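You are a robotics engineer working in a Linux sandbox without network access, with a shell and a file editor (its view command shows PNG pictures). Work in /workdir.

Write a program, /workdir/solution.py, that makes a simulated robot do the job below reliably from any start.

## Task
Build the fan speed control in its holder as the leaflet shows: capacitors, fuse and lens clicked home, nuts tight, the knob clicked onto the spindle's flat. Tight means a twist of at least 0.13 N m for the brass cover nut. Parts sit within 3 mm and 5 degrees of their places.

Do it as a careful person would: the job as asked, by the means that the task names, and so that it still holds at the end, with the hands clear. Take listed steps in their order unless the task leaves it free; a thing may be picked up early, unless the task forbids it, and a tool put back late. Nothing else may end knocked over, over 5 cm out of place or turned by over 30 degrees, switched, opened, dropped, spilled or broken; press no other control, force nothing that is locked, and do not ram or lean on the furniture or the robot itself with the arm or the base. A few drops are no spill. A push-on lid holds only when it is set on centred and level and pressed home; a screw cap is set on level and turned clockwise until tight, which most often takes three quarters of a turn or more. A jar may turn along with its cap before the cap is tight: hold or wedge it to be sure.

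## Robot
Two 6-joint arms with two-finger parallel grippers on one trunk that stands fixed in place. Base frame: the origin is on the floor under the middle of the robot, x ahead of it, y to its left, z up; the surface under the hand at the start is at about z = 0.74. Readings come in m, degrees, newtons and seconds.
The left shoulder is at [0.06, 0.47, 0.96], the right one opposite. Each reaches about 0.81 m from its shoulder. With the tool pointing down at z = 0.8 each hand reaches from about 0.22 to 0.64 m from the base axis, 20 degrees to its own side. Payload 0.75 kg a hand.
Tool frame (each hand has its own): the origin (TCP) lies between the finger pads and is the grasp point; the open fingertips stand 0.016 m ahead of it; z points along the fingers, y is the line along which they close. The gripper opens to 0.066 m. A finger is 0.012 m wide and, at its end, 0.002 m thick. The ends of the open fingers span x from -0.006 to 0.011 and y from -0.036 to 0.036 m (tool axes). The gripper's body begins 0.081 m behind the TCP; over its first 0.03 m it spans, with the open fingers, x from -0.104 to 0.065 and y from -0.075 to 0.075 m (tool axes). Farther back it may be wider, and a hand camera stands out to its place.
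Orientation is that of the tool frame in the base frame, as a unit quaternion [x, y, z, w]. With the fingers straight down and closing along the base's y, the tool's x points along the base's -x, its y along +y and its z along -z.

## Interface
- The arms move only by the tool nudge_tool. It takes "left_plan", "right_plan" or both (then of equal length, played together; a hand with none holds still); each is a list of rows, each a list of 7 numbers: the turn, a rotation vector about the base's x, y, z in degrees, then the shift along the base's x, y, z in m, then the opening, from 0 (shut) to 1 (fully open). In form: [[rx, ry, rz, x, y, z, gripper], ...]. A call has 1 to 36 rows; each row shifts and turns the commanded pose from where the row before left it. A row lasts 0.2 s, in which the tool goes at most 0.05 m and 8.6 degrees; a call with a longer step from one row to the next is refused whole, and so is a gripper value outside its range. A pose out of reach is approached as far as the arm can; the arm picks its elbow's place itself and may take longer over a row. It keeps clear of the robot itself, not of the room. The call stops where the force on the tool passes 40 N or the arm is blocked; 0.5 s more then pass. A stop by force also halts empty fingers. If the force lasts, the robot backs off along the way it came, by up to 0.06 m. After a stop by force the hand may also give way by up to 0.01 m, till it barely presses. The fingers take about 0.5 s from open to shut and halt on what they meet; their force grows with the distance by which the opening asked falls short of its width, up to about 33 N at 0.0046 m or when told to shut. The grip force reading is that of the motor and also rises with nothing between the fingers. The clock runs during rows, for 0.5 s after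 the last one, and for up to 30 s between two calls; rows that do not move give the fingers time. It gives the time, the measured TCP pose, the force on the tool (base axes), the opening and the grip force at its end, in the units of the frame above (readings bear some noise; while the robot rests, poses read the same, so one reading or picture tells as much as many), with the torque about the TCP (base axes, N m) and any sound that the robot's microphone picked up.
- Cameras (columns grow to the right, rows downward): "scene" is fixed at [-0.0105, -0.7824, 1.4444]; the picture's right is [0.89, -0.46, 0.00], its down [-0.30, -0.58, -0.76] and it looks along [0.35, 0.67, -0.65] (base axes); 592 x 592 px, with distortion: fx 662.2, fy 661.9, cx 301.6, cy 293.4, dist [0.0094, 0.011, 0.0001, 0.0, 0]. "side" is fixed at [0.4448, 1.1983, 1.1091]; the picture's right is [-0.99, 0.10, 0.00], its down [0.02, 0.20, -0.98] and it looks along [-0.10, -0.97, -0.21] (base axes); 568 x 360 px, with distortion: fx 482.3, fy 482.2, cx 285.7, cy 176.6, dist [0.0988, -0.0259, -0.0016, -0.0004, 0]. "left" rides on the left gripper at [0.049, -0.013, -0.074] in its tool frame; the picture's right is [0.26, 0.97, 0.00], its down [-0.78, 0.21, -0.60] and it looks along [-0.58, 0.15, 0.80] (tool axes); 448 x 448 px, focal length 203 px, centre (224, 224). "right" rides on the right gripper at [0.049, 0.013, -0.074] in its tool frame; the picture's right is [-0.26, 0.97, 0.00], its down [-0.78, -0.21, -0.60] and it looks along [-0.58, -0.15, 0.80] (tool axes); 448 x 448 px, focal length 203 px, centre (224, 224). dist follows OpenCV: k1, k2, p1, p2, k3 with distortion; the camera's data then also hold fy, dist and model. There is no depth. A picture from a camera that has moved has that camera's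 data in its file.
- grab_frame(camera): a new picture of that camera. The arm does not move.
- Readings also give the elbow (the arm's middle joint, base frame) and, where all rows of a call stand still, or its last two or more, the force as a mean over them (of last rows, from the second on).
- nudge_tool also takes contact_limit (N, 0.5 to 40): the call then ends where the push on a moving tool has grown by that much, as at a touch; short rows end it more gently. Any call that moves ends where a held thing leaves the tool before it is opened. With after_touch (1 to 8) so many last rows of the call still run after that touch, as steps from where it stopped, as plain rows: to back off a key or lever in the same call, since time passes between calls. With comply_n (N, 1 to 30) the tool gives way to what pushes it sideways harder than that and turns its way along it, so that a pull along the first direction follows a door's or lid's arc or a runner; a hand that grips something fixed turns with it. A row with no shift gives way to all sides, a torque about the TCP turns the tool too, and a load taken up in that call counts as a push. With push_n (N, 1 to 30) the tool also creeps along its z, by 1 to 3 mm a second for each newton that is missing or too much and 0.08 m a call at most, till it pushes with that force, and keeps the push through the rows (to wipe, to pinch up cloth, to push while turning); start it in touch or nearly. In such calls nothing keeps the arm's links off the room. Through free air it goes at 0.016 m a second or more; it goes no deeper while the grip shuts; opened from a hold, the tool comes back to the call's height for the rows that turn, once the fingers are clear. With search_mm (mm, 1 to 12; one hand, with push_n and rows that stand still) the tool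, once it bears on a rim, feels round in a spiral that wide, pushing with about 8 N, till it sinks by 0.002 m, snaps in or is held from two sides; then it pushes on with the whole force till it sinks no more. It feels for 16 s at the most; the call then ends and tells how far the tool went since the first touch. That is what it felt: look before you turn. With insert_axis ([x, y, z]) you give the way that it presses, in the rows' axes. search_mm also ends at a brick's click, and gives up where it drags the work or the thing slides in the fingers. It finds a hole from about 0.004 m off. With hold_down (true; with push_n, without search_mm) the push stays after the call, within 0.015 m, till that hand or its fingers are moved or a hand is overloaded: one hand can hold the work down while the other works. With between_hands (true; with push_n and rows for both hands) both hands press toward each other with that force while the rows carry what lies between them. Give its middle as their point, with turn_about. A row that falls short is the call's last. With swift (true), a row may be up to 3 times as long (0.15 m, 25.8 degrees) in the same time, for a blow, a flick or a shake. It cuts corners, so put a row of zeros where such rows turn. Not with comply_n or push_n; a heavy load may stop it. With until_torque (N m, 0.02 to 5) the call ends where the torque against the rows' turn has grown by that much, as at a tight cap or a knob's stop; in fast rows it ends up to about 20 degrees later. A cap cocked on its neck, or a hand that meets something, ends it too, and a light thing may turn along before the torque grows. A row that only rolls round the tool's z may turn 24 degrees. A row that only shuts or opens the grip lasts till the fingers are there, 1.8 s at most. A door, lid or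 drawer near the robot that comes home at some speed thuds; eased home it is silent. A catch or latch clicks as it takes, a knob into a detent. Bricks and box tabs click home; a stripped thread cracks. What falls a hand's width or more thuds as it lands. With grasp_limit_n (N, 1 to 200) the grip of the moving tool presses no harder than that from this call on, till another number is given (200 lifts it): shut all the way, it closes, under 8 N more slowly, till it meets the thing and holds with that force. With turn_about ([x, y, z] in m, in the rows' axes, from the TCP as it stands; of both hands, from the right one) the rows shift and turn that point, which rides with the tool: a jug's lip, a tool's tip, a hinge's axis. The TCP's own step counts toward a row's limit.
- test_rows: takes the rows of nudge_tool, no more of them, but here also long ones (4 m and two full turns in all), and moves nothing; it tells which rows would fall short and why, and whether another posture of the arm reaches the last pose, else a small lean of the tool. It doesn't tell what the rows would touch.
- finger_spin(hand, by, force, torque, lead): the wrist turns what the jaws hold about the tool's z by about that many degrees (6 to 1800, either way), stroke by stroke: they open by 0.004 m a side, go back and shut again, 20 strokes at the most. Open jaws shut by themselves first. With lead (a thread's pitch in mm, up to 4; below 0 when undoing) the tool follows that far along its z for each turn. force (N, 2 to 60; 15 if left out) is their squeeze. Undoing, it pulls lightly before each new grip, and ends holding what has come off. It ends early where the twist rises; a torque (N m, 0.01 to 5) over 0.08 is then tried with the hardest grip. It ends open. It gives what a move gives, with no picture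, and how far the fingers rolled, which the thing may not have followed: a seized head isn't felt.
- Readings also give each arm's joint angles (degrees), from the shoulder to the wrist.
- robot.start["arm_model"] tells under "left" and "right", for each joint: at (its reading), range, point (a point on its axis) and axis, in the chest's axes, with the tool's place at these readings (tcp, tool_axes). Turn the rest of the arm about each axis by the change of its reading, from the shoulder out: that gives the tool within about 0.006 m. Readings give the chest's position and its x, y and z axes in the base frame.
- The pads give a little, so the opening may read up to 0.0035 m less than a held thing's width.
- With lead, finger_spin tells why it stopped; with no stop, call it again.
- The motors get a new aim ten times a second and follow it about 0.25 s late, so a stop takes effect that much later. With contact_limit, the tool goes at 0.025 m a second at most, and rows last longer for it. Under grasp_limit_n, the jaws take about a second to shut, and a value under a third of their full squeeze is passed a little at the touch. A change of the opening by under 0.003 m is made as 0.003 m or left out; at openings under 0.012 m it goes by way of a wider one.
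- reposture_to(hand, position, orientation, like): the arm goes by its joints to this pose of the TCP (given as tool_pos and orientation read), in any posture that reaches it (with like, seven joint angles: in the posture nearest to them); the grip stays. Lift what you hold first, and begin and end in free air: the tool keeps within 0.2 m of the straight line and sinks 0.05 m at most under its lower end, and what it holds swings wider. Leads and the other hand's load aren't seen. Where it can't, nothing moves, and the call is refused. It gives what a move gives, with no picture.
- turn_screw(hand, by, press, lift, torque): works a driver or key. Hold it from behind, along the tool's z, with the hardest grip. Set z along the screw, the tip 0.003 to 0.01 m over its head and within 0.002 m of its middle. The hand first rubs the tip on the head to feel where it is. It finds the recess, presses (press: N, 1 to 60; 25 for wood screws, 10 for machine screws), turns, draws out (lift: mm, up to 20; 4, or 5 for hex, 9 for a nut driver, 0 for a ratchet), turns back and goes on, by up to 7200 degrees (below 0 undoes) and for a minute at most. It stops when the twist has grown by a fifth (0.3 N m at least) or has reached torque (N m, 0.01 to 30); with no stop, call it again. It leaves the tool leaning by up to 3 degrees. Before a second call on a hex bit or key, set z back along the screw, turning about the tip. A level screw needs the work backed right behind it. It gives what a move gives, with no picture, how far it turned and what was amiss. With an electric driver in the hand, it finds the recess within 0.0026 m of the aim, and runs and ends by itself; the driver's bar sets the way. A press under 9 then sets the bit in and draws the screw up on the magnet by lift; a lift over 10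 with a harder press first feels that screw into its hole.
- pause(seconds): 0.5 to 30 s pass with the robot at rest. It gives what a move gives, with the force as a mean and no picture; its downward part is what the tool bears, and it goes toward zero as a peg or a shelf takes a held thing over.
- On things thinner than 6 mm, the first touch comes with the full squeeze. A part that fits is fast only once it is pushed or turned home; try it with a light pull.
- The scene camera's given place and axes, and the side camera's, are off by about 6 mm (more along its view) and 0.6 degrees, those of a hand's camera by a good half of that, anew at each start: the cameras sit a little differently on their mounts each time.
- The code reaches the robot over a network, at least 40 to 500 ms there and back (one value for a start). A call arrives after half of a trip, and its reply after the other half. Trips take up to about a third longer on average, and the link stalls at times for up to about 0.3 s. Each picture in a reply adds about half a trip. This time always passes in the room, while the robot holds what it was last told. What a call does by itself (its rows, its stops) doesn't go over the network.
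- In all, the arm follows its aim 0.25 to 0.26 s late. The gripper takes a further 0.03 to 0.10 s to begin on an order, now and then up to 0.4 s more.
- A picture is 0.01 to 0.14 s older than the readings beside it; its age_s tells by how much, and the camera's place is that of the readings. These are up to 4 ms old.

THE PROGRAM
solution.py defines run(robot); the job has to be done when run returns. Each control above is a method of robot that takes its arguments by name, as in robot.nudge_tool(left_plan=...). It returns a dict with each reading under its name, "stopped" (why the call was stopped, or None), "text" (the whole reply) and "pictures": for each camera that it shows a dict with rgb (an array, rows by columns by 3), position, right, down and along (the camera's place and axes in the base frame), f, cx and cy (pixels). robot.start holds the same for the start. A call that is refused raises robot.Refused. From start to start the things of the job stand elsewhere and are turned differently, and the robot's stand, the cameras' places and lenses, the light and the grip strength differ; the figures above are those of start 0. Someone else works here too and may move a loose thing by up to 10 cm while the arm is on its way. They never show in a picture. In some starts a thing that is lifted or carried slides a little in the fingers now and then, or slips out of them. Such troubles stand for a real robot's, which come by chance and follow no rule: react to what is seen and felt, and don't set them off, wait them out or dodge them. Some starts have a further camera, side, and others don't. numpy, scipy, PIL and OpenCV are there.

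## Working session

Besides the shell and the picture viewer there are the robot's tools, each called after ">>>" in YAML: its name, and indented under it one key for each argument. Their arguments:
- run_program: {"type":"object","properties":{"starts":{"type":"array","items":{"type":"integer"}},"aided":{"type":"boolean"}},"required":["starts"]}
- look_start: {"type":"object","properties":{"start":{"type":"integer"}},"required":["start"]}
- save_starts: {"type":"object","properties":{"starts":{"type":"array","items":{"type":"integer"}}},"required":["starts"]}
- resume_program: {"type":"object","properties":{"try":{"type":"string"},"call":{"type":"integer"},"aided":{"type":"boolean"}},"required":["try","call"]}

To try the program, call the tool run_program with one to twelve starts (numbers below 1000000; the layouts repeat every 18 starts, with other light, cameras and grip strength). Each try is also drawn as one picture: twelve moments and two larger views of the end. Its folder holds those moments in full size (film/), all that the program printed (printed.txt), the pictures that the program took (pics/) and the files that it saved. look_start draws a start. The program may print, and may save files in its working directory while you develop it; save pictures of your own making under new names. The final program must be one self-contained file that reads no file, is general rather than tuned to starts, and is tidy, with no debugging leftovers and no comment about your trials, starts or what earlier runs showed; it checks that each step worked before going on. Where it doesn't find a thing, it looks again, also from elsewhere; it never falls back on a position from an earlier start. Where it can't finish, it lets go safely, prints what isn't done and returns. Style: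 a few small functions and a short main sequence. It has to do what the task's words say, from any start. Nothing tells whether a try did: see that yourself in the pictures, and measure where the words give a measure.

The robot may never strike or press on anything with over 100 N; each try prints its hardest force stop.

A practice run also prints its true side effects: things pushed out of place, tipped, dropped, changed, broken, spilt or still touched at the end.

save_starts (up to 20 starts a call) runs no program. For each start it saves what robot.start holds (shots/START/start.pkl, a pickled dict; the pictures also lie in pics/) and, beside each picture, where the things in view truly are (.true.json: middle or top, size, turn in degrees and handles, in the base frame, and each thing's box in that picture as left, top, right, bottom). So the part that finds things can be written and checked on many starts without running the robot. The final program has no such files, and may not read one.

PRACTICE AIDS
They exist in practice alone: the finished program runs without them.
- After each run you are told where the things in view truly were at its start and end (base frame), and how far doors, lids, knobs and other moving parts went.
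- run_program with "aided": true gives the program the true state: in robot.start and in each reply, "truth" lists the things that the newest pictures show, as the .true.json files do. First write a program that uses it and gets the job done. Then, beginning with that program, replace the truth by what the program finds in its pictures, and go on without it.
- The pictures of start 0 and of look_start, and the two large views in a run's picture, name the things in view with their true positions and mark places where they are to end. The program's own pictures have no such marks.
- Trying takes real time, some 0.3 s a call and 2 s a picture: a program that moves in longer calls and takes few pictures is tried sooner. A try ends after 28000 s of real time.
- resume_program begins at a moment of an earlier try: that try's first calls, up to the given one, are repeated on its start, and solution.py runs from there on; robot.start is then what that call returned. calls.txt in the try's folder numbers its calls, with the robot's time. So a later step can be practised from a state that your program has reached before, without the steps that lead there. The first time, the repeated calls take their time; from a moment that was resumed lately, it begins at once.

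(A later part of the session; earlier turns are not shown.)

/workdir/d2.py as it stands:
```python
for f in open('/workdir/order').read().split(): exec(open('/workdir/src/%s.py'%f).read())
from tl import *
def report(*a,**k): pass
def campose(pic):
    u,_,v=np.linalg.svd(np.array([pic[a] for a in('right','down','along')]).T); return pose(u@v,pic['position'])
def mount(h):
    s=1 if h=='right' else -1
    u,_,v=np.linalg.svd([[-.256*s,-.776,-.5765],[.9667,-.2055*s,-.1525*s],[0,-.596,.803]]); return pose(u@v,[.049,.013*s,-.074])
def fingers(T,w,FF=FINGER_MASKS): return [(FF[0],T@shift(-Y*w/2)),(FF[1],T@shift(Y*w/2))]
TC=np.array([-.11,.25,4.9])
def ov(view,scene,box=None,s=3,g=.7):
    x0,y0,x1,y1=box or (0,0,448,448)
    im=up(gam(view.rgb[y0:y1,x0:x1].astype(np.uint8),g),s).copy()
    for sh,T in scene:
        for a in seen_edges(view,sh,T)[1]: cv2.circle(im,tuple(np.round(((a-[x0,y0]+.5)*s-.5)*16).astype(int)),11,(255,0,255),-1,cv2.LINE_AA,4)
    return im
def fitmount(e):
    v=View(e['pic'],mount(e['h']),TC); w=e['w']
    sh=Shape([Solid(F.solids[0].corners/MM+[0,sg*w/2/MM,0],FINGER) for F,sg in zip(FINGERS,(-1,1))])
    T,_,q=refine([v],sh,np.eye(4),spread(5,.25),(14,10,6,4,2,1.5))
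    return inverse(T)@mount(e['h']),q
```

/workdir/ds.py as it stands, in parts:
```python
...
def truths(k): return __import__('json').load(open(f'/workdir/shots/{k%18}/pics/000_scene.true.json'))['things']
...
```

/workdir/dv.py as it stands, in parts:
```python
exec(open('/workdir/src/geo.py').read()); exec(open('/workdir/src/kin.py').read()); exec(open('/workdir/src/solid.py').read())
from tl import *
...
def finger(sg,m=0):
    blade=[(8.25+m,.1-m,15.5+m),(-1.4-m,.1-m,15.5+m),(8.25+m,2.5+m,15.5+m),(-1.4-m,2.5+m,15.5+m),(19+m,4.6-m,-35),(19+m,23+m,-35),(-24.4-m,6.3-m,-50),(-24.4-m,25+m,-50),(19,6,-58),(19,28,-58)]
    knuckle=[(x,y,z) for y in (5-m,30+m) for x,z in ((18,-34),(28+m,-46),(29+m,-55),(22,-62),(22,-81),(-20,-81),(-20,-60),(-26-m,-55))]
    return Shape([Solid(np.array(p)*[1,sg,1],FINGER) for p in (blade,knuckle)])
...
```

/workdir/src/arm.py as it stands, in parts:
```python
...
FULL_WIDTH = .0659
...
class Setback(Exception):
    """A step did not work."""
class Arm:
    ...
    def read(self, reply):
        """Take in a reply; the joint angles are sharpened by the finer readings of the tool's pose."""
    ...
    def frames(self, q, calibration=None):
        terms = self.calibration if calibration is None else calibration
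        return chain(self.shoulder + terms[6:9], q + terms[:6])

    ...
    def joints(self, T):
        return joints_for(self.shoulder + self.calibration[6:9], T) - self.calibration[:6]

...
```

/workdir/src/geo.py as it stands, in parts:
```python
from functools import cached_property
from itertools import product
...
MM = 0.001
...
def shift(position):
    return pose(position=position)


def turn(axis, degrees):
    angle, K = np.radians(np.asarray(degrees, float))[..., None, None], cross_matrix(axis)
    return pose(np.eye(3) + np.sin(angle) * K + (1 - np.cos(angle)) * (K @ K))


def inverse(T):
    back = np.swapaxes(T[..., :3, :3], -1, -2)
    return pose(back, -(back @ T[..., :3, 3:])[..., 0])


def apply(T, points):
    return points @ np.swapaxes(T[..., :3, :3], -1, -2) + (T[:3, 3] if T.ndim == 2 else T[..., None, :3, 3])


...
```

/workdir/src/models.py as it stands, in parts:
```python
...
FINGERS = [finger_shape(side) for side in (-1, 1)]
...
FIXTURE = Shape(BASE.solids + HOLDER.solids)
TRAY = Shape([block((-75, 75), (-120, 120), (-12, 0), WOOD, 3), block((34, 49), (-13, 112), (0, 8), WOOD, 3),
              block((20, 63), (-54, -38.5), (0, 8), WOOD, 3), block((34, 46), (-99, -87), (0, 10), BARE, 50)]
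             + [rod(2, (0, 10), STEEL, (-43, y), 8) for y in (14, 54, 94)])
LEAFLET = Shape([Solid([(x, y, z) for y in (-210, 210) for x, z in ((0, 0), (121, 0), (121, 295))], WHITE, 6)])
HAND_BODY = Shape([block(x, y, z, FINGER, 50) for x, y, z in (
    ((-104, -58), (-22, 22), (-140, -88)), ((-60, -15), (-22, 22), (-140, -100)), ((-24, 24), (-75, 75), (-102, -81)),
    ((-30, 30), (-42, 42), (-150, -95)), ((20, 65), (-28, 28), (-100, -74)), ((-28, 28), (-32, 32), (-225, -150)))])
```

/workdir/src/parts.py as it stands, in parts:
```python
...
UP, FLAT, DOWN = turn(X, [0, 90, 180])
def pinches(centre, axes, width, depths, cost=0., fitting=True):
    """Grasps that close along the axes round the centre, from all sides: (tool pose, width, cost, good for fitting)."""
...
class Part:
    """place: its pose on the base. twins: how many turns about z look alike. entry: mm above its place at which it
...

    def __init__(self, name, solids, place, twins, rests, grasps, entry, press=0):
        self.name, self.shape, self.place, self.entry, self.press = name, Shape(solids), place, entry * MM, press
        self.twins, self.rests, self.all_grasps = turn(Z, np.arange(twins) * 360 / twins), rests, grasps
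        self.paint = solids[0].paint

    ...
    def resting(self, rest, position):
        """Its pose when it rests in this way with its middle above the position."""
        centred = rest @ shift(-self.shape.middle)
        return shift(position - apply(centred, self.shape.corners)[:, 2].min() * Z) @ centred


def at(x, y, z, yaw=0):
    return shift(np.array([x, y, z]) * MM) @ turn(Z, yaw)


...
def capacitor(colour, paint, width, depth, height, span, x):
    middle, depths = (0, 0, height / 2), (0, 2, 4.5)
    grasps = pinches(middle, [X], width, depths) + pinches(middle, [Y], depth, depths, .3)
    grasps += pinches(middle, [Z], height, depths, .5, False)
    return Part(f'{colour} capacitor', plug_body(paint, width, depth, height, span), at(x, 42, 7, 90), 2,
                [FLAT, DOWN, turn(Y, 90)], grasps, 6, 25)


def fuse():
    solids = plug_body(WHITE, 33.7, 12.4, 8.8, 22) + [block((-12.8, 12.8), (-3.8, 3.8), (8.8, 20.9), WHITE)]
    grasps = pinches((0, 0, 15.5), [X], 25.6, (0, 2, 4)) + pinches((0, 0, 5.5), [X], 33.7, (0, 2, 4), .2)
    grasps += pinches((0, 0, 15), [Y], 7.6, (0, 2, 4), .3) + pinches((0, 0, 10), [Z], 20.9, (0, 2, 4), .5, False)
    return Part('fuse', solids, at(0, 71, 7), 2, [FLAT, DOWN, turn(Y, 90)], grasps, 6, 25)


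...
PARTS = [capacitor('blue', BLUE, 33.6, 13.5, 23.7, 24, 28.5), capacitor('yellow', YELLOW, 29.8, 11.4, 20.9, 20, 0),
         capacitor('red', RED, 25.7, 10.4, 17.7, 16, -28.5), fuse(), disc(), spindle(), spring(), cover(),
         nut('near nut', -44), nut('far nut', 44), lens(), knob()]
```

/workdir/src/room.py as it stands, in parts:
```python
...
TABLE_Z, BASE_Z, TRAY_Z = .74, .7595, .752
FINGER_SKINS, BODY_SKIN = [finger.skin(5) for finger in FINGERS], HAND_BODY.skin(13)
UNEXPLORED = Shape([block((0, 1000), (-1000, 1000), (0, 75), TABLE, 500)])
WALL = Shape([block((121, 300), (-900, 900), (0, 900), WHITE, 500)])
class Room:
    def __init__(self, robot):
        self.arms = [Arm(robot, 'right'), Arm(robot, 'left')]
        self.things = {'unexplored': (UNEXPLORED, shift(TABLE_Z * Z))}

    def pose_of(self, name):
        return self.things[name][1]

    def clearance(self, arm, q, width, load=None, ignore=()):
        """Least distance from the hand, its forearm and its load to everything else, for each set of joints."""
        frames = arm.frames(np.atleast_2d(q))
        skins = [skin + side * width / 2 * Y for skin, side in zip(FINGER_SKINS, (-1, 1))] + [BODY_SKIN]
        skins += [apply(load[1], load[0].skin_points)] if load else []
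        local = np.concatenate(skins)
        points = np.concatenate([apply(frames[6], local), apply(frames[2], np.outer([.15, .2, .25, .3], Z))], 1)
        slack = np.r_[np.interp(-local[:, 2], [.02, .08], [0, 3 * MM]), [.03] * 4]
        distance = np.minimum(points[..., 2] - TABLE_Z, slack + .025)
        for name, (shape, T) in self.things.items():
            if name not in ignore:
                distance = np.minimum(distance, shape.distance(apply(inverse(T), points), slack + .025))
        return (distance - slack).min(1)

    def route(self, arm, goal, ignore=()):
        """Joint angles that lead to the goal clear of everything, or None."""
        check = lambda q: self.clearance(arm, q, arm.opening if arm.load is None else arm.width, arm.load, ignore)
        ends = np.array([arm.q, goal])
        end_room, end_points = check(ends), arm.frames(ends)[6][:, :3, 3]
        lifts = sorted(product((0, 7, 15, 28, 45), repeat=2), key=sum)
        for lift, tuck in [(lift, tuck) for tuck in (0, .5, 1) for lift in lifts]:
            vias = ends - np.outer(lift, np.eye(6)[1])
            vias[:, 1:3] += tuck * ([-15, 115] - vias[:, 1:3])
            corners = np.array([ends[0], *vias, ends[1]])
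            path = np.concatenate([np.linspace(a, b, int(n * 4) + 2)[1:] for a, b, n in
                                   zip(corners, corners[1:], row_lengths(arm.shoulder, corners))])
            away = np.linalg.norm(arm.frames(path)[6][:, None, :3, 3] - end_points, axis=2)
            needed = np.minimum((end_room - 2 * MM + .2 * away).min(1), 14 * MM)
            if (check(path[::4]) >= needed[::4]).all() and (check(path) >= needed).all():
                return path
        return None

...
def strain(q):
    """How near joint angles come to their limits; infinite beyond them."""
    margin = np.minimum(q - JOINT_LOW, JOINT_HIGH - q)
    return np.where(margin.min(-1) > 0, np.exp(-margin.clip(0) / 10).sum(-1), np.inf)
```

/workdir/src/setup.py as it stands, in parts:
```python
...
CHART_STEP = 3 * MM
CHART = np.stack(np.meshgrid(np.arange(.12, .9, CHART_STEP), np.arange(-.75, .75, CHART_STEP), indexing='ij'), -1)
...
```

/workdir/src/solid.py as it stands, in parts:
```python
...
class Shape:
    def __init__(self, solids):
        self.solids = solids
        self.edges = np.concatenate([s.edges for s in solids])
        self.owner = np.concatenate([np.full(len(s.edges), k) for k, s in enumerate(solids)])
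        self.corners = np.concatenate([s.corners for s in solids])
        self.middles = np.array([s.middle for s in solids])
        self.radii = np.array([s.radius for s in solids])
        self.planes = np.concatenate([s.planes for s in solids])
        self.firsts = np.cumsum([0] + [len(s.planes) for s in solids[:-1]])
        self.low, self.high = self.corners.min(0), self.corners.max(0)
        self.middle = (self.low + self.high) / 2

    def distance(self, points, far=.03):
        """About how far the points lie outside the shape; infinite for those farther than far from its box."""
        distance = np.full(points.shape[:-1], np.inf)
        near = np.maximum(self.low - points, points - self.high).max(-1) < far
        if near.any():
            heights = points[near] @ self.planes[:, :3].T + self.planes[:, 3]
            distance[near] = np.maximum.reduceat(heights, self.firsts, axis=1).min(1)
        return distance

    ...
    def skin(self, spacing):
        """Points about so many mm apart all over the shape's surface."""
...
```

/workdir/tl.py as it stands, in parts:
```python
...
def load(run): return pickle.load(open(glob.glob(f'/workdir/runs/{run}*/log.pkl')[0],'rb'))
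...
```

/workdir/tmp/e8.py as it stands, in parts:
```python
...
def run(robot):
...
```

```bash
cd /workdir && python - <<'E'
s=open('src/room.py').read()
s=s.replace("""FINGER_SKINS, BODY_SKIN = [finger.skin(5) for finger in FINGERS], HAND_BODY.skin(13)
""","""FINGER_SKINS = [np.r_[Shape(finger.solids[:1]).skin(3.5), Shape(finger.solids[1:]).skin(8)] for finger in FINGERS]
BODY_SKIN = HAND_BODY.skin(13)
""")
s=s.replace("""            if name not in ignore:
                distance""","""            gap = np.linalg.norm(frames[6][:, :3, 3] - apply(T, shape.middle), axis=1).min()
            if name not in ignore and gap < .4 + np.linalg.norm(shape.high - shape.middle):
                distance""")
s=s.replace("""        self.things = {'unexplored': (UNEXPLORED, shift(TABLE_Z * Z))}
""","""        self.things = {'unexplored': (UNEXPLORED, shift(TABLE_Z * Z))}
        self.table_top = np.zeros((0, 2))
""")
open('src/room.py','w').write(s)
E
cat > src/plan.py <<'E'


# ---------------------------------------------------------------- choosing grasps, and stops on the table between them

HAND_HULL = np.r_[FINGERS[0].corners, FINGERS[1].corners, HAND_BODY.corners]
BACK_OFF, LIFT, COST_PER_CARRY = 45 * MM, 35 * MM, 1.5
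Carry = namedtuple('Carry', 'arm grasp width opening pick target last')


def free_places(room, part):
    """A few places on the table with room round them: near the part, and near the base on both sides."""
    needed = np.linalg.norm(part.shape.high - part.shape.middle)
    spots = room.table_top[room.table_top[:, 2] > needed + 5 * MM] * [1, 1, 0] + TABLE_Z * Z
    gaps = np.full(len(spots), .06 + needed)
    for name, (shape, T) in room.things.items():
        if name != part.name:
            gaps = np.minimum(gaps, shape.distance(apply(inverse(T), spots + 6 * MM * Z), .06 + needed))
    spots, gaps = spots[gaps > needed + 8 * MM], gaps[gaps > needed + 8 * MM]
    wishes = [apply(room.pose_of(part.name), part.shape.middle)]
    wishes += [apply(room.pose_of('base'), np.array([-.115, y, 0])) for y in (0, -.05, .05, -.12, .12, -.22, .22)]
    return spots[list({np.argmin(np.linalg.norm(spots - wish, axis=1) - gaps) for wish in wishes if len(spots)})]


def reach_costs(arm, part, stands):
    """Rough cost of each twin and grasp for the part at each of the poses, seeing only the table and the joints."""
    grasps, widths = part.grasps[:2]
    twins = stands[:, None] @ part.twins
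    ups = np.einsum('sti,gij->stgj', twins[..., 2, :], grasps).astype(np.float32)
    costs = np.full(ups.shape[:-1], np.inf, np.float32)
    index = np.nonzero((ups[..., 2] < -.45) & (np.abs(ups[..., 1]) < .6))
    up = ups[index]
    lowest = (up[:, :3] @ np.float32(HAND_HULL.T)).min(1) + up[:, 3] - np.abs(up[:, 1]) * widths[index[2]] / 2
    index = tuple(k[lowest > TABLE_Z + .5 * MM] for k in index)
    tools = twins[index[:2]] @ grasps[index[2]]
    slant = 1 + tools[:, 2, :3] @ arm.mount[:3, 2]
    costs[index] = strain(arm.joints(tools)) + slant * np.where(index[0] == len(stands) - 1, 1, .3) + 2 * np.abs(tools[:, 2, 1])
    return costs


def room_cost(room, arm, part, tool, width, rise, spares):
    """Cost of the lack of room for coming to this tool pose and rising from it, and the opening to come with."""
    q = arm.joints(np.array([tool @ shift(-share * BACK_OFF * Z) for share in (0, .2, .5, 1)]
                            + [shift(share * rise * Z) @ tool for share in (.3, .6, 1)]))
    if not np.isfinite(strain(q)).all() or np.abs(q - q[0]).max() > 45:
        return np.inf, width
    options = []
    for spare, cost in spares:
        opening = min(width + spare * MM, FULL_WIDTH)
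        gap = room.clearance(arm, q, opening, ignore=[part.name]).min()
        options.append((cost + 1.5 * np.exp(-gap / (1.5 * MM)) if gap > .3 * MM else np.inf, opening))
    return min(options)


def cheapest_chain(costs, grasp_costs):
    """The cheapest carries, as (arm, grasp, from, to), that lead from the first pose to the last; and their cost."""
    value, choices = np.r_[np.full(costs.shape[1] - 1, np.inf), 0].astype(np.float32), []
    for _ in range(4):
        onward = costs + value[:, None]
        total = costs + (onward.min(1) + grasp_costs + COST_PER_CARRY)[:, None]
        choices.append((onward, total))
        value = np.minimum(value, total.min((0, 2)))
        if np.isfinite(value[0]) and len(choices) > 1:
            break
    chain, here = [], 0
    while np.isfinite(value[0]) and here != len(value) - 1:
        onward, total = choices.pop()
        arm, grasp = np.unravel_index(total[:, here].argmin(), total[:, here].shape)
        chain.append((arm, grasp, here, onward[arm, :, grasp].argmin()))
        here = chain[-1][3]
    return chain, value[0]


def plan_carries(room, part, stands, shunned):
    """The first carry of the cheapest chain over these poses that has room everywhere, and the chain's cost."""
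    grasps, widths, grasp_costs, fitting = part.grasps
    costs = np.array([reach_costs(arm, part, stands) for arm in room.arms])
    costs[:, -1, :, ~fitting] = np.inf
    costs[:, -1] += np.float32(shunned(part, grasps))
    useful = np.flatnonzero((np.isfinite(costs).any(2).sum(1) > 1).any(0))
    costs, checked = costs[..., useful], {}
    least = costs.min(2)
    while len(useful):
        chain, total = cheapest_chain(least, np.float32(grasp_costs[useful]))
        if not chain:
            break
        ends = [(a, s, costs[a, s, :, g].argmin(), g) for a, g, *pair in chain for s in pair]
        if all(end in checked for end in ends):
            (a, g, _, target), (tool, opening) = chain[0], checked[ends[0]]
            return Carry(room.arms[a], grasps[useful[g]], widths[useful[g]], opening, tool,
                         stands[target] @ part.twins[ends[1][2]], target == len(stands) - 1), total
        for a, s, t, g in set(ends) - set(checked):
            tool, last = stands[s] @ part.twins[t] @ grasps[useful[g]], s == len(stands) - 1
            cost, opening = room_cost(room, room.arms[a], part, tool, widths[useful[g]], part.entry + 12 * MM if last else LIFT,
                                      [(5, 0)] if last else [(13, 0), (7, .3)])
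            checked[a, s, t, g] = tool, opening
            costs[a, s, t, g] += cost
            least[a, s, g] = costs[a, s, :, g].min()
    return None, np.inf


def next_carry(room, part, goal, shunned=lambda part, grasps: 0):
    """Take the part straight to its goal if that is easy, else by way of the table."""
    now = room.pose_of(part.name)
    direct = plan_carries(room, part, np.array([now, goal]), shunned)
    if direct[1] < 2 * COST_PER_CARRY + 1.5:
        return direct[0]
    round_part = len(part.twins) > 2
    stops = [part.resting(turn(Z, yaw) @ rest, place) for place in free_places(room, part) for rest in part.rests[:1]
             for yaw in range(0, 1 if round_part and abs(rest[2, 2]) > .9 else 360, 15)]
    carry, _ = plan_carries(room, part, np.array([now, *stops, goal]), shunned)
    if carry is None:
        raise Setback(f'no grasp takes the {part.name} to its place')
    return carry
E
sed -i 's/^from functools import cached_property/from collections import namedtuple\nfrom functools import cached_property/' src/geo.py
echo "geo kin solid vision models parts arm room setup plan" > order
python - <<'E'
import json
for k in range(18):
    T=json.load(open(f'/workdir/shots/{k}/pics/000_scene.true.json'))['things']
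    print(k,len(T),[(t['name'].split()[-1][:4],t['tilt']) for t in T if t['tilt'] not in (0,90)],[t['centre'][:2] for t in T if 'control base' in t['name']])
E
```

```text
0 15 [('knob', 33)] [[0.415, -0.07]]
1 15 [] [[0.565, 0.03]]
2 15 [] [[0.515, 0.03]]Traceback (most recent call last):
  File "<stdin>", line 4, in <module>
KeyError: 'tilt'
```

```bash
cd /workdir && cat > sim.py <<'E'
from ds import *
import json
class Fake:
    def __init__(s,k): s.start=pickle.load(open(f'/workdir/shots/{k}/start.pkl','rb'))
KEY={'blue capacitor':'blue film','yellow capacitor':'yellow film','red capacitor':'red film','fuse':'fuse','contact disc':'disc','spindle':'spindle','spring':'spring','cover':'cream','near nut':'nut','far nut':'nut','lens':'lens','knob':'knob'}
def layout(k,rng):
    room=Room(Fake(k)); del room.things['unexplored']; tr=truths(k)
    get=lambda n:[t for t in tr if n in t['name']]
    b=get('control base')[0]['centre']; room.things['base']=(FIXTURE,shift([*b[:2],BASE_Z]))
    l=get('leaflet')
    if l: l=l[0]['centre']; room.things['leaflet']=(LEAFLET,shift([l[0]-.062,l[1],.74]))
    room.things['wall']=(WALL,shift([b[0]+.09,0,.74]))
    t=get('board')[0]; room.things['tray']=(TRAY,shift([*t['centre'][:2],TRAY_Z])@turn(Z,t['yaw']+90))
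    g=np.mgrid[b[0]-.17:b[0]+.2:.012,b[1]-.55:.55:.012].reshape(2,-1).T
    room.table_top=np.c_[g,np.minimum(g[:,0]-b[0]+.17,np.minimum(g[:,1]-b[1]+.55,.55-g[:,1]))]
    for p in PARTS:
        ts=get(KEY[p.name]); 
        if len(ts)<=(p.name=='far nut'): continue
        t=ts[p.name=='far nut']
        z=.752 if t['foot_top_z'][0]>.749 else .74
        rest=p.rests[0] if (t['tilt']>60)==(p.rests[0][2,2]<.5) or len(p.rests)==1 else p.rests[1]
        yaw=t['yaw']+90+180*rng.integers(2) if p.name=='cover' else rng.uniform(0,360)
        room.things[p.name]=(p.shape,p.resting(turn(Z,yaw)@rest,np.r_[t['centre'][:2],z]))
    return room
def describe(T):
    z=T[:3,2]; return 'h%.0f t%.0f %s'%(np.degrees(np.arctan2(z[1],z[0])),np.degrees(np.arccos(-z[2])),'top' if T[2,0]>0 else 'low')
E
cat > tmp/t2.py <<'E'
from sim import *
import sys,time
for k in map(int,sys.argv[1:]):
    room=layout(k,np.random.default_rng(k)); B=room.pose_of('base'); print('==',k,B[:2,3])
    for p in PARTS:
        if p.name not in room.things: room.things[p.name]=(p.shape,B@p.place); continue
        t=time.time(); out=[]
        for n in range(4):
            try: c=next_carry(room,p,B@p.place)
            except Setback as e: out.append('FAIL'); break
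            out.append(f'{c.arm.side[0]} w{c.width*1e3:.0f} [{describe(c.pick)}]>[{describe(c.target@c.grasp)}]'+(' q2=%.0f'%c.arm.joints(c.target@c.grasp)[2] if c.last else ''))
            room.things[p.name]=(p.shape,c.target)
            if c.last: break
        room.things[p.name]=(p.shape,B@p.place)
        print(p.name[:8].ljust(8),'%.1fs'%(time.time()-t),' | '.join(out))
E
./py tmp/t2.py 0 > tmp/o1 2>&1 & ./py tmp/t2.py 1 > tmp/o2 2>&1; wait; cat tmp/o1 tmp/o2
```

```text
== 0 [ 0.415 -0.07 ]
blue cap 0.9s r w34 [h-41 t52 low]>[h-0 t38 top] q2=77
yellow c 5.1s FAIL
red capa 3.7s r w26 [h105 t37 low]>[h-0 t52 top] q2=89
fuse     24.9s r w26 [h96 t15 top]>[h-15 t15 top] | l w26 [h-15 t37 low]>[h-90 t52 top] q2=91
contact  3.7s r w56 [h33 t30 top]>[h100 t30 top] q2=95
spindle  0.2s r w6 [h-61 t30 top]>[h-30 t30 top] q2=83
spring   12.8s r w13 [h128 t15 top]>[h-15 t15 top] q2=86
cover    0.4s l w54 [h-91 t45 top]>[h-20 t45 top] q2=52
near nut 82.5s r w24 [h-164 t8 top]>[h-120 t8 top] | r w18 [h-30 t30 low]>[h-0 t60 top] q2=101
far nut  110.4s FAIL
lens     11.8s r w16 [h99 t23 top]>[h90 t23 top] q2=73
knob     4.6s r w31 [h101 t30 top]>[h100 t30 top] q2=94
== 1 [0.565 0.03 ]
blue cap 8.2s r w34 [h-86 t8 top]>[h-15 t8 top] | l w34 [h-15 t52 low]>[h-0 t38 top] q2=54
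yellow c 3.1s FAIL
red capa 10.4s r w26 [h142 t8 top]>[h-15 t8 top] | l w26 [h-15 t37 low]>[h-0 t52 top] q2=79
fuse     9.0s r w26 [h72 t8 top]>[h-15 t8 top] | l w26 [h-15 t52 low]>[h-90 t38 top] q2=57
contact  1.7s l w56 [h82 t38 top]>[h-30 t38 top] q2=53
spindle  0.7s r w6 [h-13 t22 top]>[h-105 t22 top] | r w6 [h75 t45 top]>[h15 t45 top] q2=58
spring   0.5s r w13 [h28 t37 low]>[h15 t52 top] q2=65
cover    0.7s l w54 [h-12 t53 top]>[h-10 t53 top] q2=56
near nut 29.0s r w24 [h18 t15 low]>[h135 t0 low] | r w18 [h-45 t30 low]>[h15 t60 top] q2=64
far nut  9.6s r w18 [h81 t40 low]>[h30 t52 top] q2=43
lens     11.8s r w16 [h-14 t30 top]>[h-0 t30 top] | l w16 [h-90 t30 top]>[h-60 t30 top] q2=61
knob     24.4s r w31 [h14 t22 top]>[h135 t22 top] | r w31 [h-25 t38 top]>[h20 t38 top] q2=54
```

```bash
cd /workdir && python - <<'E'
import json
for k in range(18):
    T=json.load(open(f'/workdir/shots/{k}/pics/000_scene.true.json'))['things']
    print(k,len(T),[(t['name'].split()[-1][:4],t['tilt']) for t in T if t.get('tilt',0) not in (0,90)],[t['centre'][:2] for t in T if 'control base' in t['name']],end='; ')
E
cat > tmp/t3.py <<'E'
from sim import *
import cProfile,pstats
room=layout(1,np.random.default_rng(1)); B=room.pose_of('base')
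for p in PARTS[:8]: room.things[p.name]=(p.shape,B@p.place)
p=PARTS[8]
cProfile.run('next_carry(room,p,B@p.place)','tmp/prof')
pstats.Stats('tmp/prof').sort_stats('tottime').print_stats(8)
E
./py tmp/t3.py | cut -c1-150 | tail -18
```

```text
0 15 [('knob', 33)] [[0.415, -0.07]]; 1 15 [] [[0.565, 0.03]]; 2 15 [] [[0.515, 0.03]]; 3 16 [('capa', 100), ('capa', 99), ('nut', 180)] [[0.415, -0.07]]; 4 15 [('carr', 99)] [[0.465, 0.03]]; 5 15 [('capa', 106), ('knob', 38)] [[0.465, -0.07]]; 6 15 [('capa', 103)] [[0.465, -0.07]]; 7 15 [('carr', 111)] [[0.565, 0.03]]; 8 15 [] [[0.465, -0.07]]; 9 15 [('capa', 96)] [[0.565, 0.08]]; 10 15 [('knob', 37)] [[0.515, -0.07]]; 11 15 [('carr', 54), ('knob', 32)] [[0.515, -0.02]]; 12 15 [('carr', 115)] [[0.565, -0.07]]; 13 15 [] [[0.565, -0.02]]; 14 15 [('capa', 108), ('carr', 107)] [[0.515, -0.07]]; 15 15 [] [[0.465, -0.02]]; 16 15 [('spin', 97), ('carr', 101), ('knob', 32)] [[0.515, -0.02]]; 17 15 [('capa', 103)] [[0.565, -0.07]]; Thu Dec 24 13:41:37 2026    tmp/prof

         2494504 function calls (2494503 primitive calls) in 28.076 seconds

   Ordered by: internal time
   List reduced from 148 to 8 due to restriction <8>

   ncalls  tottime  percall  cumtime  percall filename:lineno(function)
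   140475   13.981    0.000   13.981    0.000 {method 'reduce' of 'numpy.ufunc' objects}
    29724    5.365    0.000   19.546    0.001 <string>:54(distance)
    66246    3.847    0.000    3.983    0.000 <string>:42(apply)
     2018    0.738    0.000   25.868    0.013 <string>:21(clearance)
        4    0.344    0.086    1.346    0.336 <string>:24(reach_costs)
    66884    0.328    0.000    0.665    0.000 <string>:21(pose)
        4    0.308    0.077    0.308    0.077 {built-in method numpy._core._multiarray_umath.c_einsum}
```

```bash
cd /workdir && python - <<'E'
s=open('src/room.py').read()
a=s.index("    def clearance"); b=s.index("    def route")
s=s[:a]+'''    def clearance(self, arm, q, width, load=None, ignore=(), far=.025):
        """Least distance, up to far, from the hand, its forearm and its load to all else, for each set of joints."""
        frames = arm.frames(np.atleast_2d(q))
        skins = [skin + side * width / 2 * Y for skin, side in zip(FINGER_SKINS, (-1, 1))] + [BODY_SKIN]
        local = np.concatenate(skins + ([apply(load[1], load[0].skin_points)] if load else []))
        forearm = apply(frames[2], np.outer([.15, .2, .25, .3], Z))
        points = np.concatenate([apply(frames[6], local), forearm], 1).reshape(-1, 3)
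        slack = np.tile(np.r_[np.interp(-local[:, 2], [.02, .08], [0, 3 * MM]), [.03] * 4], len(forearm))
        distance, floor = np.minimum(points[:, 2] - TABLE_Z - slack, far), points[:, 2] - slack - far
        for name, (shape, T) in self.things.items():
            if name not in ignore:
                corners = apply(T, shape.corners)
                near = np.flatnonzero(floor < corners[:, 2].max())
                for k, (low, high) in enumerate(zip(corners.min(0)[:2], corners.max(0))):
                    near = near[np.abs(points[near, k] - (low + high) / 2) < (high - low) / 2 + slack[near] + far]
                gaps = shape.distance(apply(inverse(T), points[near]), slack[near] + far) - slack[near]
                distance[near] = np.minimum(distance[near], gaps)
        return distance.reshape(len(forearm), -1).min(1)

'''+s[b:]
open('src/room.py','w').write(s)
s=open('src/solid.py').read()
s=s.replace("""        near = np.maximum(self.low - points, points - self.high).max(-1) < far
        if near.any():
            heights = points[near] @ self.planes[:, :3].T + self.planes[:, 3]
            distance[near] = np.maximum.reduceat(heights, self.firsts, axis=1).min(1)
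""","""        beyond = np.maximum(self.low - points, points - self.high)
        near = (beyond[..., 0] < far) & (beyond[..., 1] < far) & (beyond[..., 2] < far)
        if near.any():
            inner = np.float32(np.c_[points[near], np.ones(near.sum())].T)
            distance[near] = np.min([(np.float32(solid.planes) @ inner).max(0) for solid in self.solids], 0)
""")
s=s.replace("""        self.planes = np.concatenate([s.planes for s in solids])
        self.firsts = np.cumsum([0] + [len(s.planes) for s in solids[:-1]])
""","")
open('src/solid.py','w').write(s)
s=open('src/plan.py').read()
s=s.replace("""    options = []
    for spare, cost in spares:
        opening = min(width + spare * MM, FULL_WIDTH)
        gap = room.clearance(arm, q, opening, ignore=[part.name]).min()
        options.append((cost + 1.5 * np.exp(-gap / (1.5 * MM)) if gap > .3 * MM else np.inf, opening))
    return min(options)
""","""    options = [(np.inf, width)]
    for spare, cost in spares:
        opening = min(width + spare * MM, FULL_WIDTH)
        for count in (1, len(q)):
            gap = room.clearance(arm, q[:count], opening, ignore=[part.name], far=8 * MM).min()
            if gap < .3 * MM:
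                return min(options)
        options.append((cost + 1.5 * np.exp(-gap / (1.5 * MM)), opening))
    return min(options)
""").replace("[(13, 0), (7, .3)]","[(7, .3), (13, 0)]")
s=s.replace("""        for a, s, t, g in set(ends) - set(checked):""","""        for a, s, t, g in [end for end in (ends[0], *ends[::-1]) if end not in checked][:1]:""")
s=s.replace("for rest in part.rests[:1]","for rest in part.stops")
open('src/plan.py','w').write(s)
s=open('src/parts.py').read()
s=s.replace("""    def __init__(self, name, solids, place, twins, rests, grasps, entry, press=0):""","""    def __init__(self, name, solids, place, twins, rests, grasps, entry, press=0, stops=1):""")
s=s.replace("self.paint = solids[0].paint","self.paint, self.stops = solids[0].paint, rests[:stops]")
s=s.replace("""    grasps = pinches(middle, [X], width, depths) + pinches(middle, [Y], depth, depths, .3)
    grasps += pinches(middle, [Z], height, depths, .5, False)""","""    grasps = pinches(middle, [X], width, depths) + pinches(middle, [Y], depth, depths, .3)
    grasps += pinches((0, 0, height - 6), [Y], depth, depths, .5) + pinches(middle, [Z], height, depths, .5, False)""")
s=s.replace("[FLAT, DOWN, turn(Y, 90)], grasps, 6, 25)\n\n\ndef fuse","[FLAT, turn(Y, 90), DOWN], grasps, 6, 25, 2)\n\n\ndef fuse")
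open('src/parts.py','w').write(s)
E
./py tmp/t2.py 0 12 > tmp/o1 2>&1 & ./py tmp/t2.py 1 9 > tmp/o2 2>&1; wait; cat tmp/o1 tmp/o2
```

```text
== 0 [ 0.415 -0.07 ]
blue cap 0.2s r w34 [h-41 t52 low]>[h-0 t38 top] q2=77
yellow c 2.8s r w21 [h97 t30 top]>[h105 t60 low] | r w11 [h15 t45 low]>[h90 t45 top] q2=92
red capa 1.2s r w26 [h105 t37 low]>[h-0 t52 top] q2=89
fuse     5.9s r w26 [h96 t15 top]>[h-15 t15 top] | l w26 [h-15 t37 low]>[h-90 t52 top] q2=91
contact  0.8s r w56 [h33 t30 top]>[h100 t30 top] q2=95
spindle  0.1s r w6 [h-61 t30 top]>[h-30 t30 top] q2=83
spring   1.7s r w13 [h128 t15 top]>[h-15 t15 top] q2=86
cover    0.3s l w54 [h-91 t45 top]>[h-20 t45 top] q2=52
near nut 14.0s r w24 [h-164 t8 top]>[h-120 t8 top] | r w18 [h-30 t30 low]>[h-0 t60 top] q2=101
far nut  5.9s FAIL
lens     4.4s r w16 [h99 t23 top]>[h90 t23 top] q2=73
knob     1.0s r w31 [h101 t30 top]>[h100 t30 top] q2=94
== 12 [ 0.565 -0.07 ]
blue cap 5.2s r w34 [h0 t0 low]>[h150 t0 low] | r w34 [h-30 t45 top]>[h-0 t45 low] q2=41
yellow c 1.7s r w21 [h161 t30 top]>[h-0 t60 low] | r w11 [h90 t37 low]>[h90 t52 top] q2=48
red capa 3.3s r w26 [h-22 t38 top]>[h105 t38 top] | r w26 [h-75 t37 low]>[h-0 t52 top] q2=65
fuse     0.2s FAIL
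contact  5.4s l w56 [h26 t22 top]>[h-85 t22 top] | r w56 [h85 t22 top]>[h70 t22 top] q2=59
spindle  0.0s r w6 [h83 t30 top]>[h-0 t30 top] q2=66
spring   1.1s r w13 [h91 t30 top]>[h-0 t30 top] q2=67
cover    0.1s FAIL
near nut 0.1s r w18 [h53 t37 low]>[h-0 t52 top] q2=80
far nut  0.1s r w18 [h39 t30 low]>[h-0 t60 top] q2=61
lens     0.2s r w16 [h76 t38 top]>[h60 t38 top] q2=55
knob     9.3s r w31 [h45 t30 top]>[h-45 t30 top] | r w31 [h105 t30 top]>[h-0 t30 top] q2=66
== 1 [0.565 0.03 ]
blue cap 1.7s r w34 [h-86 t8 top]>[h-15 t8 top] | l w34 [h-15 t52 low]>[h-0 t38 top] q2=54
yellow c 1.4s l w21 [h-18 t30 top]>[h-0 t60 low] | l w11 [h-90 t52 low]>[h-90 t38 top] q2=50
red capa 1.7s r w26 [h142 t8 top]>[h-15 t8 top] | l w26 [h-15 t37 low]>[h-0 t52 top] q2=79
fuse     1.3s r w26 [h72 t8 top]>[h-15 t8 top] | l w26 [h-15 t52 low]>[h-90 t38 top] q2=57
contact  0.5s l w56 [h82 t38 top]>[h-30 t38 top] q2=53
spindle  0.5s r w6 [h-13 t22 top]>[h-105 t22 top] | r w6 [h75 t45 top]>[h15 t45 top] q2=58
spring   0.1s r w13 [h28 t37 low]>[h15 t52 top] q2=65
cover    0.2s l w54 [h-12 t53 top]>[h-10 t53 top] q2=56
near nut 6.0s r w24 [h18 t15 low]>[h135 t0 low] | r w18 [h-45 t30 low]>[h75 t60 top] q2=69
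far nut  3.7s r w18 [h81 t40 low]>[h30 t52 top] q2=43
lens     2.9s r w16 [h-14 t30 top]>[h-0 t30 top] | l w16 [h-90 t30 top]>[h-60 t30 top] q2=61
knob     4.8s r w31 [h14 t22 top]>[h135 t22 top] | r w31 [h-25 t38 top]>[h20 t38 top] q2=54
== 9 [0.565 0.08 ]
blue cap 1.6s FAIL
yellow c 2.1s l w21 [h-77 t30 top]>[h-90 t60 low] | l w11 [h-0 t45 low]>[h-90 t45 top] q2=64
red capa 1.4s r w26 [h-53 t15 top]>[h-0 t15 top] | l w26 [h-0 t37 low]>[h-0 t52 top] q2=91
fuse     0.9s r w26 [h10 t23 low]>[h-0 t23 low] | l w26 [h-0 t37 low]>[h-90 t52 top] q2=70
contact  0.2s l w56 [h-122 t30 top]>[h-20 t30 top] q2=56
spindle  0.0s r w6 [h-0 t45 top]>[h30 t45 top] q2=47
spring   0.2s r w13 [h-5 t38 top]>[h60 t38 top] q2=36
cover    0.0s l w54 [h-59 t45 top]>[h-0 t45 top] q2=59
near nut 12.5s r w24 [h10 t23 low]>[h90 t38 top] | l w18 [h0 t30 low]>[h-0 t60 top] q2=88
far nut  8.0s r w18 [h67 t30 top]>[h90 t30 top] | l w18 [h-90 t30 low]>[h-0 t60 top] q2=69
lens     3.7s r w16 [h70 t23 top]>[h15 t23 top] | l w16 [h-15 t30 top]>[h-0 t30 top] q2=69
knob     0.0s r w31 [h53 t38 top]>[h30 t38 top] q2=35
```

```bash
cd /workdir && python - <<'E'
s=open('src/plan.py').read()
a=s.index("def free_places"); b=s.index("def reach_costs")
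s=s[:a]+'''def stops_for(room, part):
    """Poses on the table with room round them: near the part, and near the base on both sides."""
    spots = np.dstack([CHART, np.full(CHART.shape[:2], TABLE_Z)])
    gaps = np.min([shape.distance(apply(inverse(T), spots + 6 * MM * Z)).clip(None, .03)
                   for name, (shape, T) in room.things.items() if name != part.name], 0).astype(np.float32)
    wishes = [apply(room.pose_of(part.name), part.shape.middle)]
    wishes += [apply(room.pose_of('base'), np.array([-.115, y, 0])) for y in (0, -.05, .05, -.12, .12, -.22, .22)]
    distances = np.linalg.norm(CHART - np.array(wishes)[:, None, None, :2], axis=-1) + 9 * (room.inland < 35 * MM)
    stops, half = [], int(np.linalg.norm(part.shape.high - part.shape.middle) / CHART_STEP) + 1
    for rest in part.stops:
        for yaw in range(0, 1 if len(part.twins) > 2 and abs(rest[2, 2]) > .9 else 360, 15):
            T, footprint = part.resting(turn(Z, yaw) @ rest, 0 * Z), np.zeros((2 * half + 1,) * 2, np.uint8)
            corners = np.int32(apply(T, part.shape.corners)[:, 1::-1] / CHART_STEP + half + .5)
            free = cv2.erode(gaps, cv2.fillConvexPoly(footprint, cv2.convexHull(corners), 1))
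            costs = (distances - free + 9 * (free < 7 * MM)).reshape(len(wishes), -1)
            stops += [shift(spots.reshape(-1, 3)[k]) @ T for k in set(costs.argmin(1)[costs.min(1) < 1])]
    return stops


'''+s[b:]
a=s.index("    round_part ="); b=s.index("    carry, _ =")
s=s[:a]+s[b:].replace("*stops,","*stops_for(room, part),")
open('src/plan.py','w').write(s)
s=open('src/room.py').read()
s=s.replace("self.table_top = np.zeros((0, 2))","self.inland = None")
open('src/room.py','w').write(s)
s=open('sim.py').read()
a=s.index("    g=np.mgrid"); b=s.index("    for p in PARTS")
s=s[:a]+"    g=CHART; room.inland=np.minimum(g[...,0]-b[0]+.17,np.minimum(g[...,1]-b[1]+.55,.55-g[...,1]))\n"+s[b:]
s=s.replace("        room.things[p.name]=(p.shape,p.resting(turn(Z,yaw)@rest,np.r_[t['centre'][:2],z]))","""        c=np.r_[t['centre'][:2],z]
        for n in range(300):
            T=p.resting(turn(Z,yaw)@rest,c+np.r_[rng.normal(size=2)*n*1e-4,0])
            if min(sh.distance(apply(inverse(U)@T,p.shape.skin_points)).min() for sh,U in room.things.values())>-2e-4: break
        room.things[p.name]=(p.shape,T)""")
open('sim.py','w').write(s)
E
cat > tmp/t3.py <<'E'
from sim import *
room=layout(12,np.random.default_rng(12)); B=room.pose_of('base')
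for p in PARTS[:3]: room.things[p.name]=(p.shape,B@p.place)
p=PARTS[3]; print(room.pose_of('fuse')[:3,3])
for arm in room.arms:
    c=reach_costs(arm,p,np.array([room.pose_of('fuse'),B@p.place])); print(np.isfinite(c).sum((1,2)))
    for t,g in np.argwhere(np.isfinite(c[1])):
        T=B@p.place@p.twins[t]@p.grasps[0][g]
        if t==0 and p.grasps[2][g]<.35 and T[2,0]>0: print(arm.side,describe(T),p.grasps[1][g],c[1,t,g].round(2),arm.joints(T)[2].round(),room_cost(room,arm,p,T,p.grasps[1][g],.018,[(5,0)])[0],room.clearance(arm,arm.joints(T),p.grasps[1][g]+.005,ignore=['fuse'])*1e3)
E
./py tmp/t3.py | head -50; ./py tmp/t2.py 12 > tmp/o1 2>&1 & ./py tmp/t2.py 17 > tmp/o2 2>&1; wait; grep -h "==\|FAIL\|cover" tmp/o1 tmp/o2
```

```text
[ 0.4516 -0.465   0.7462]
[294  13]
[ 0 17]
== 12 [ 0.565 -0.07 ]
fuse     0.4s FAIL
cover    1.0s l w54 [h-6 t30 top]>[h-0 t30 top] | r w54 [h-0 t38 top]>[h-0 t38 top] q2=73
near nut 5.2s FAIL
== 17 [ 0.565 -0.07 ]
fuse     0.4s FAIL
cover    1.2s l w54 [h167 t7 top]>[h-0 t7 top] | r w54 [h-0 t38 top]>[h-0 t38 top] q2=73
```

```bash
cd /workdir && sed -i 's/if t==0 and p.grasps\[2\]\[g\]<.35 and T\[2,0\]>0:/if t==0:/' tmp/t3.py && ./py tmp/t3.py; grep -h "fuse" tmp/o1; python - <<'E'
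import pickle
s=pickle.load(open('/workdir/shots/12/start.pkl','rb')); print(s['arm_model']['left'], s['chest position'])
E
```

```text
[ 0.4516 -0.465   0.7462]
[294  13]
right h0 t60 low 0.0076 2.1 49.0 0.8673014819469576 [0.8218]
right h0 t60 low 0.0076 2.15 48.0 1.037173597113643 [0.5534]
right h0 t52 low 0.0076 1.99 44.0 0.5431748096214919 [1.5237]
right h0 t52 low 0.0076 2.03 44.0 0.5431748096214919 [1.5237]
right h0 t52 top 0.0076 1.05 46.0 1.210697142166048 [0.3214]
right h0 t52 top 0.0076 1.1 45.0 inf [0.2421]
right h0 t45 top 0.0076 1.2 39.0 0.5111509187721962 [1.6148]
[ 0 17]
left h0 t60 low 0.0076 2.05 50.0 0.8673014819469576 [0.8218]
left h0 t60 low 0.0076 2.09 49.0 1.037173597113643 [0.5534]
left h0 t52 low 0.0076 1.93 46.0 0.5431748096214919 [1.5237]
left h0 t52 low 0.0076 1.97 45.0 0.5431748096214919 [1.5237]
left h0 t52 top 0.0076 0.99 47.0 1.210697142166048 [0.3214]
left h0 t52 top 0.0076 1.04 46.0 inf [0.2421]
left h0 t45 low 0.0076 2.01 38.0 0.5431748096214919 [1.5237]
left h0 t45 top 0.0076 1.11 41.0 0.5111509187721962 [1.6148]
left h0 t45 top 0.0076 1.17 40.0 0.5431748096214919 [1.5237]
fuse     0.4s FAIL
{'at': [60.59, 17.13, 0.0, 69.06, 0.01, 95.05, 60.39], 'range': [[-175.0, 175.0], [-104.0, 70.0], [0.0, 0.0], [2.0, 178.0], [-175.0, 175.0], [-105.0, 126.0], [-175.0, 175.0]], 'point': [[0.06, 0.47, -0.048], [0.06, 0.47, 0.0], [0.06, 0.47, 0.0], [0.1313, 0.3434, 0.2691], [0.2293, 0.1696, 0.2824], [0.2783, 0.0827, 0.2891], [0.2772, 0.0846, 0.1844]], 'axis': [[0.0, 0.0, -1.0], [0.8712, 0.491, 0.0], [0.0, 0.0, 0.0], [0.8712, 0.491, 0.0], [-0.4899, 0.8692, -0.0665], [0.8712, 0.491, -0.0002], [0.0108, -0.0188, 0.9998]], 'slides': [False, False, False, False, False, False, False], 'tcp': [0.2762, 0.0864, 0.0894], 'tool_axes': [[-0.9999, 0.0026, 0.0101],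 [0.0028, 0.9998, 0.0188], [-0.01, 0.0188, -0.9998]]} [-0.0001, -0.0001, 0.9599]
```

```bash
cd /workdir && python - <<'E'
s=open('src/parts.py').read()
s=s.replace("return Part('fuse', solids, at(0, 71, 7), 2, [FLAT, DOWN, turn(Y, 90)], grasps, 6, 25)","return Part('fuse', solids, at(0, 71, 7), 2, [FLAT, turn(Y, 108.5), DOWN], grasps, 6, 25, 2)")
open('src/parts.py','w').write(s)
E
cat > tmp/t3.py <<'E'
from sim import *
room=layout(12,np.random.default_rng(12)); B=room.pose_of('base')
for p in PARTS[:8]: room.things[p.name]=(p.shape,B@p.place)
p=PARTS[8]; print(room.pose_of(p.name), room.pose_of('tray')[:3,3], [t for t in truths(12) if 'nut' in t['name']])
for arm in room.arms:
    c=reach_costs(arm,p,np.array([room.pose_of(p.name),B@p.place])); print(np.isfinite(c).sum((1,2)))
E
./py tmp/t3.py; ./py tmp/t2.py 12 13 10 > tmp/o1 2>&1 & ./py tmp/t2.py 17 7 14 > tmp/o2 2>&1; wait; grep -h "==\|FAIL\|cover\|fuse" tmp/o1 tmp/o2
```

```text
[[ 0.0873 -0.      0.9962  0.4261]
 [ 0.9962  0.     -0.0873 -0.362 ]
 [ 0.      1.      0.      0.7489]
 [ 0.      0.      0.      1.    ]] [ 0.53  -0.378  0.752] [{'name': 'brass cover nut', 'centre': [0.438, -0.363, 0.749], 'size': [0.018, 0.018, 0.024], 'yaw': -22.0, 'tilt': 90, 'foot_top_z': [0.74, 0.758], 'box': [342, 391, 355, 400]}, {'name': 'brass cover nut', 'centre': [0.595, -0.295, 0.761], 'size': [0.018, 0.018, 0.024], 'yaw': 131.0, 'tilt': 90, 'foot_top_z': [0.75, 0.772], 'box': [393, 344, 403, 356]}]
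[1612  846]
[  0 228]
== 12 [ 0.565 -0.07 ]
fuse     0.5s FAIL
cover    0.9s l w54 [h-6 t30 top]>[h-0 t30 top] | r w54 [h-0 t38 top]>[h-0 t38 top] q2=73
near nut 4.7s FAIL
== 13 [ 0.565 -0.02 ]
blue cap 1.2s FAIL
fuse     1.9s r w26 [h85 t15 top]>[h-15 t15 top] | l w26 [h-15 t52 low]>[h-90 t38 top] q2=45
cover    0.0s l w54 [h-132 t53 top]>[h-20 t53 top] q2=42
== 10 [ 0.515 -0.07 ]
fuse     2.9s r w26 [h74 t8 top]>[h-15 t8 top] | l w26 [h-15 t45 low]>[h-90 t45 top] q2=59
cover    0.0s l w54 [h-2 t52 top]>[h-30 t52 top] q2=44
== 17 [ 0.565 -0.07 ]
fuse     0.5s FAIL
cover    1.0s l w54 [h167 t7 top]>[h-0 t7 top] | r w54 [h-0 t38 top]>[h-0 t38 top] q2=73
== 7 [0.565 0.03 ]
fuse     1.3s r w21 [h-12 t38 low]>[h90 t38 low] | l w26 [h-0 t52 low]>[h-90 t38 top] q2=57
cover    0.0s l w54 [h-41 t53 top]>[h-20 t53 top] q2=63
== 14 [ 0.515 -0.07 ]
fuse     2.4s r w21 [h-56 t7 low]>[h75 t7 low] | l w26 [h-15 t37 low]>[h-90 t52 top] q2=63
cover    0.6s l w54 [h172 t7 top]>[h-0 t7 top] | r w54 [h-0 t30 top]>[h-0 t30 top] q2=80
```

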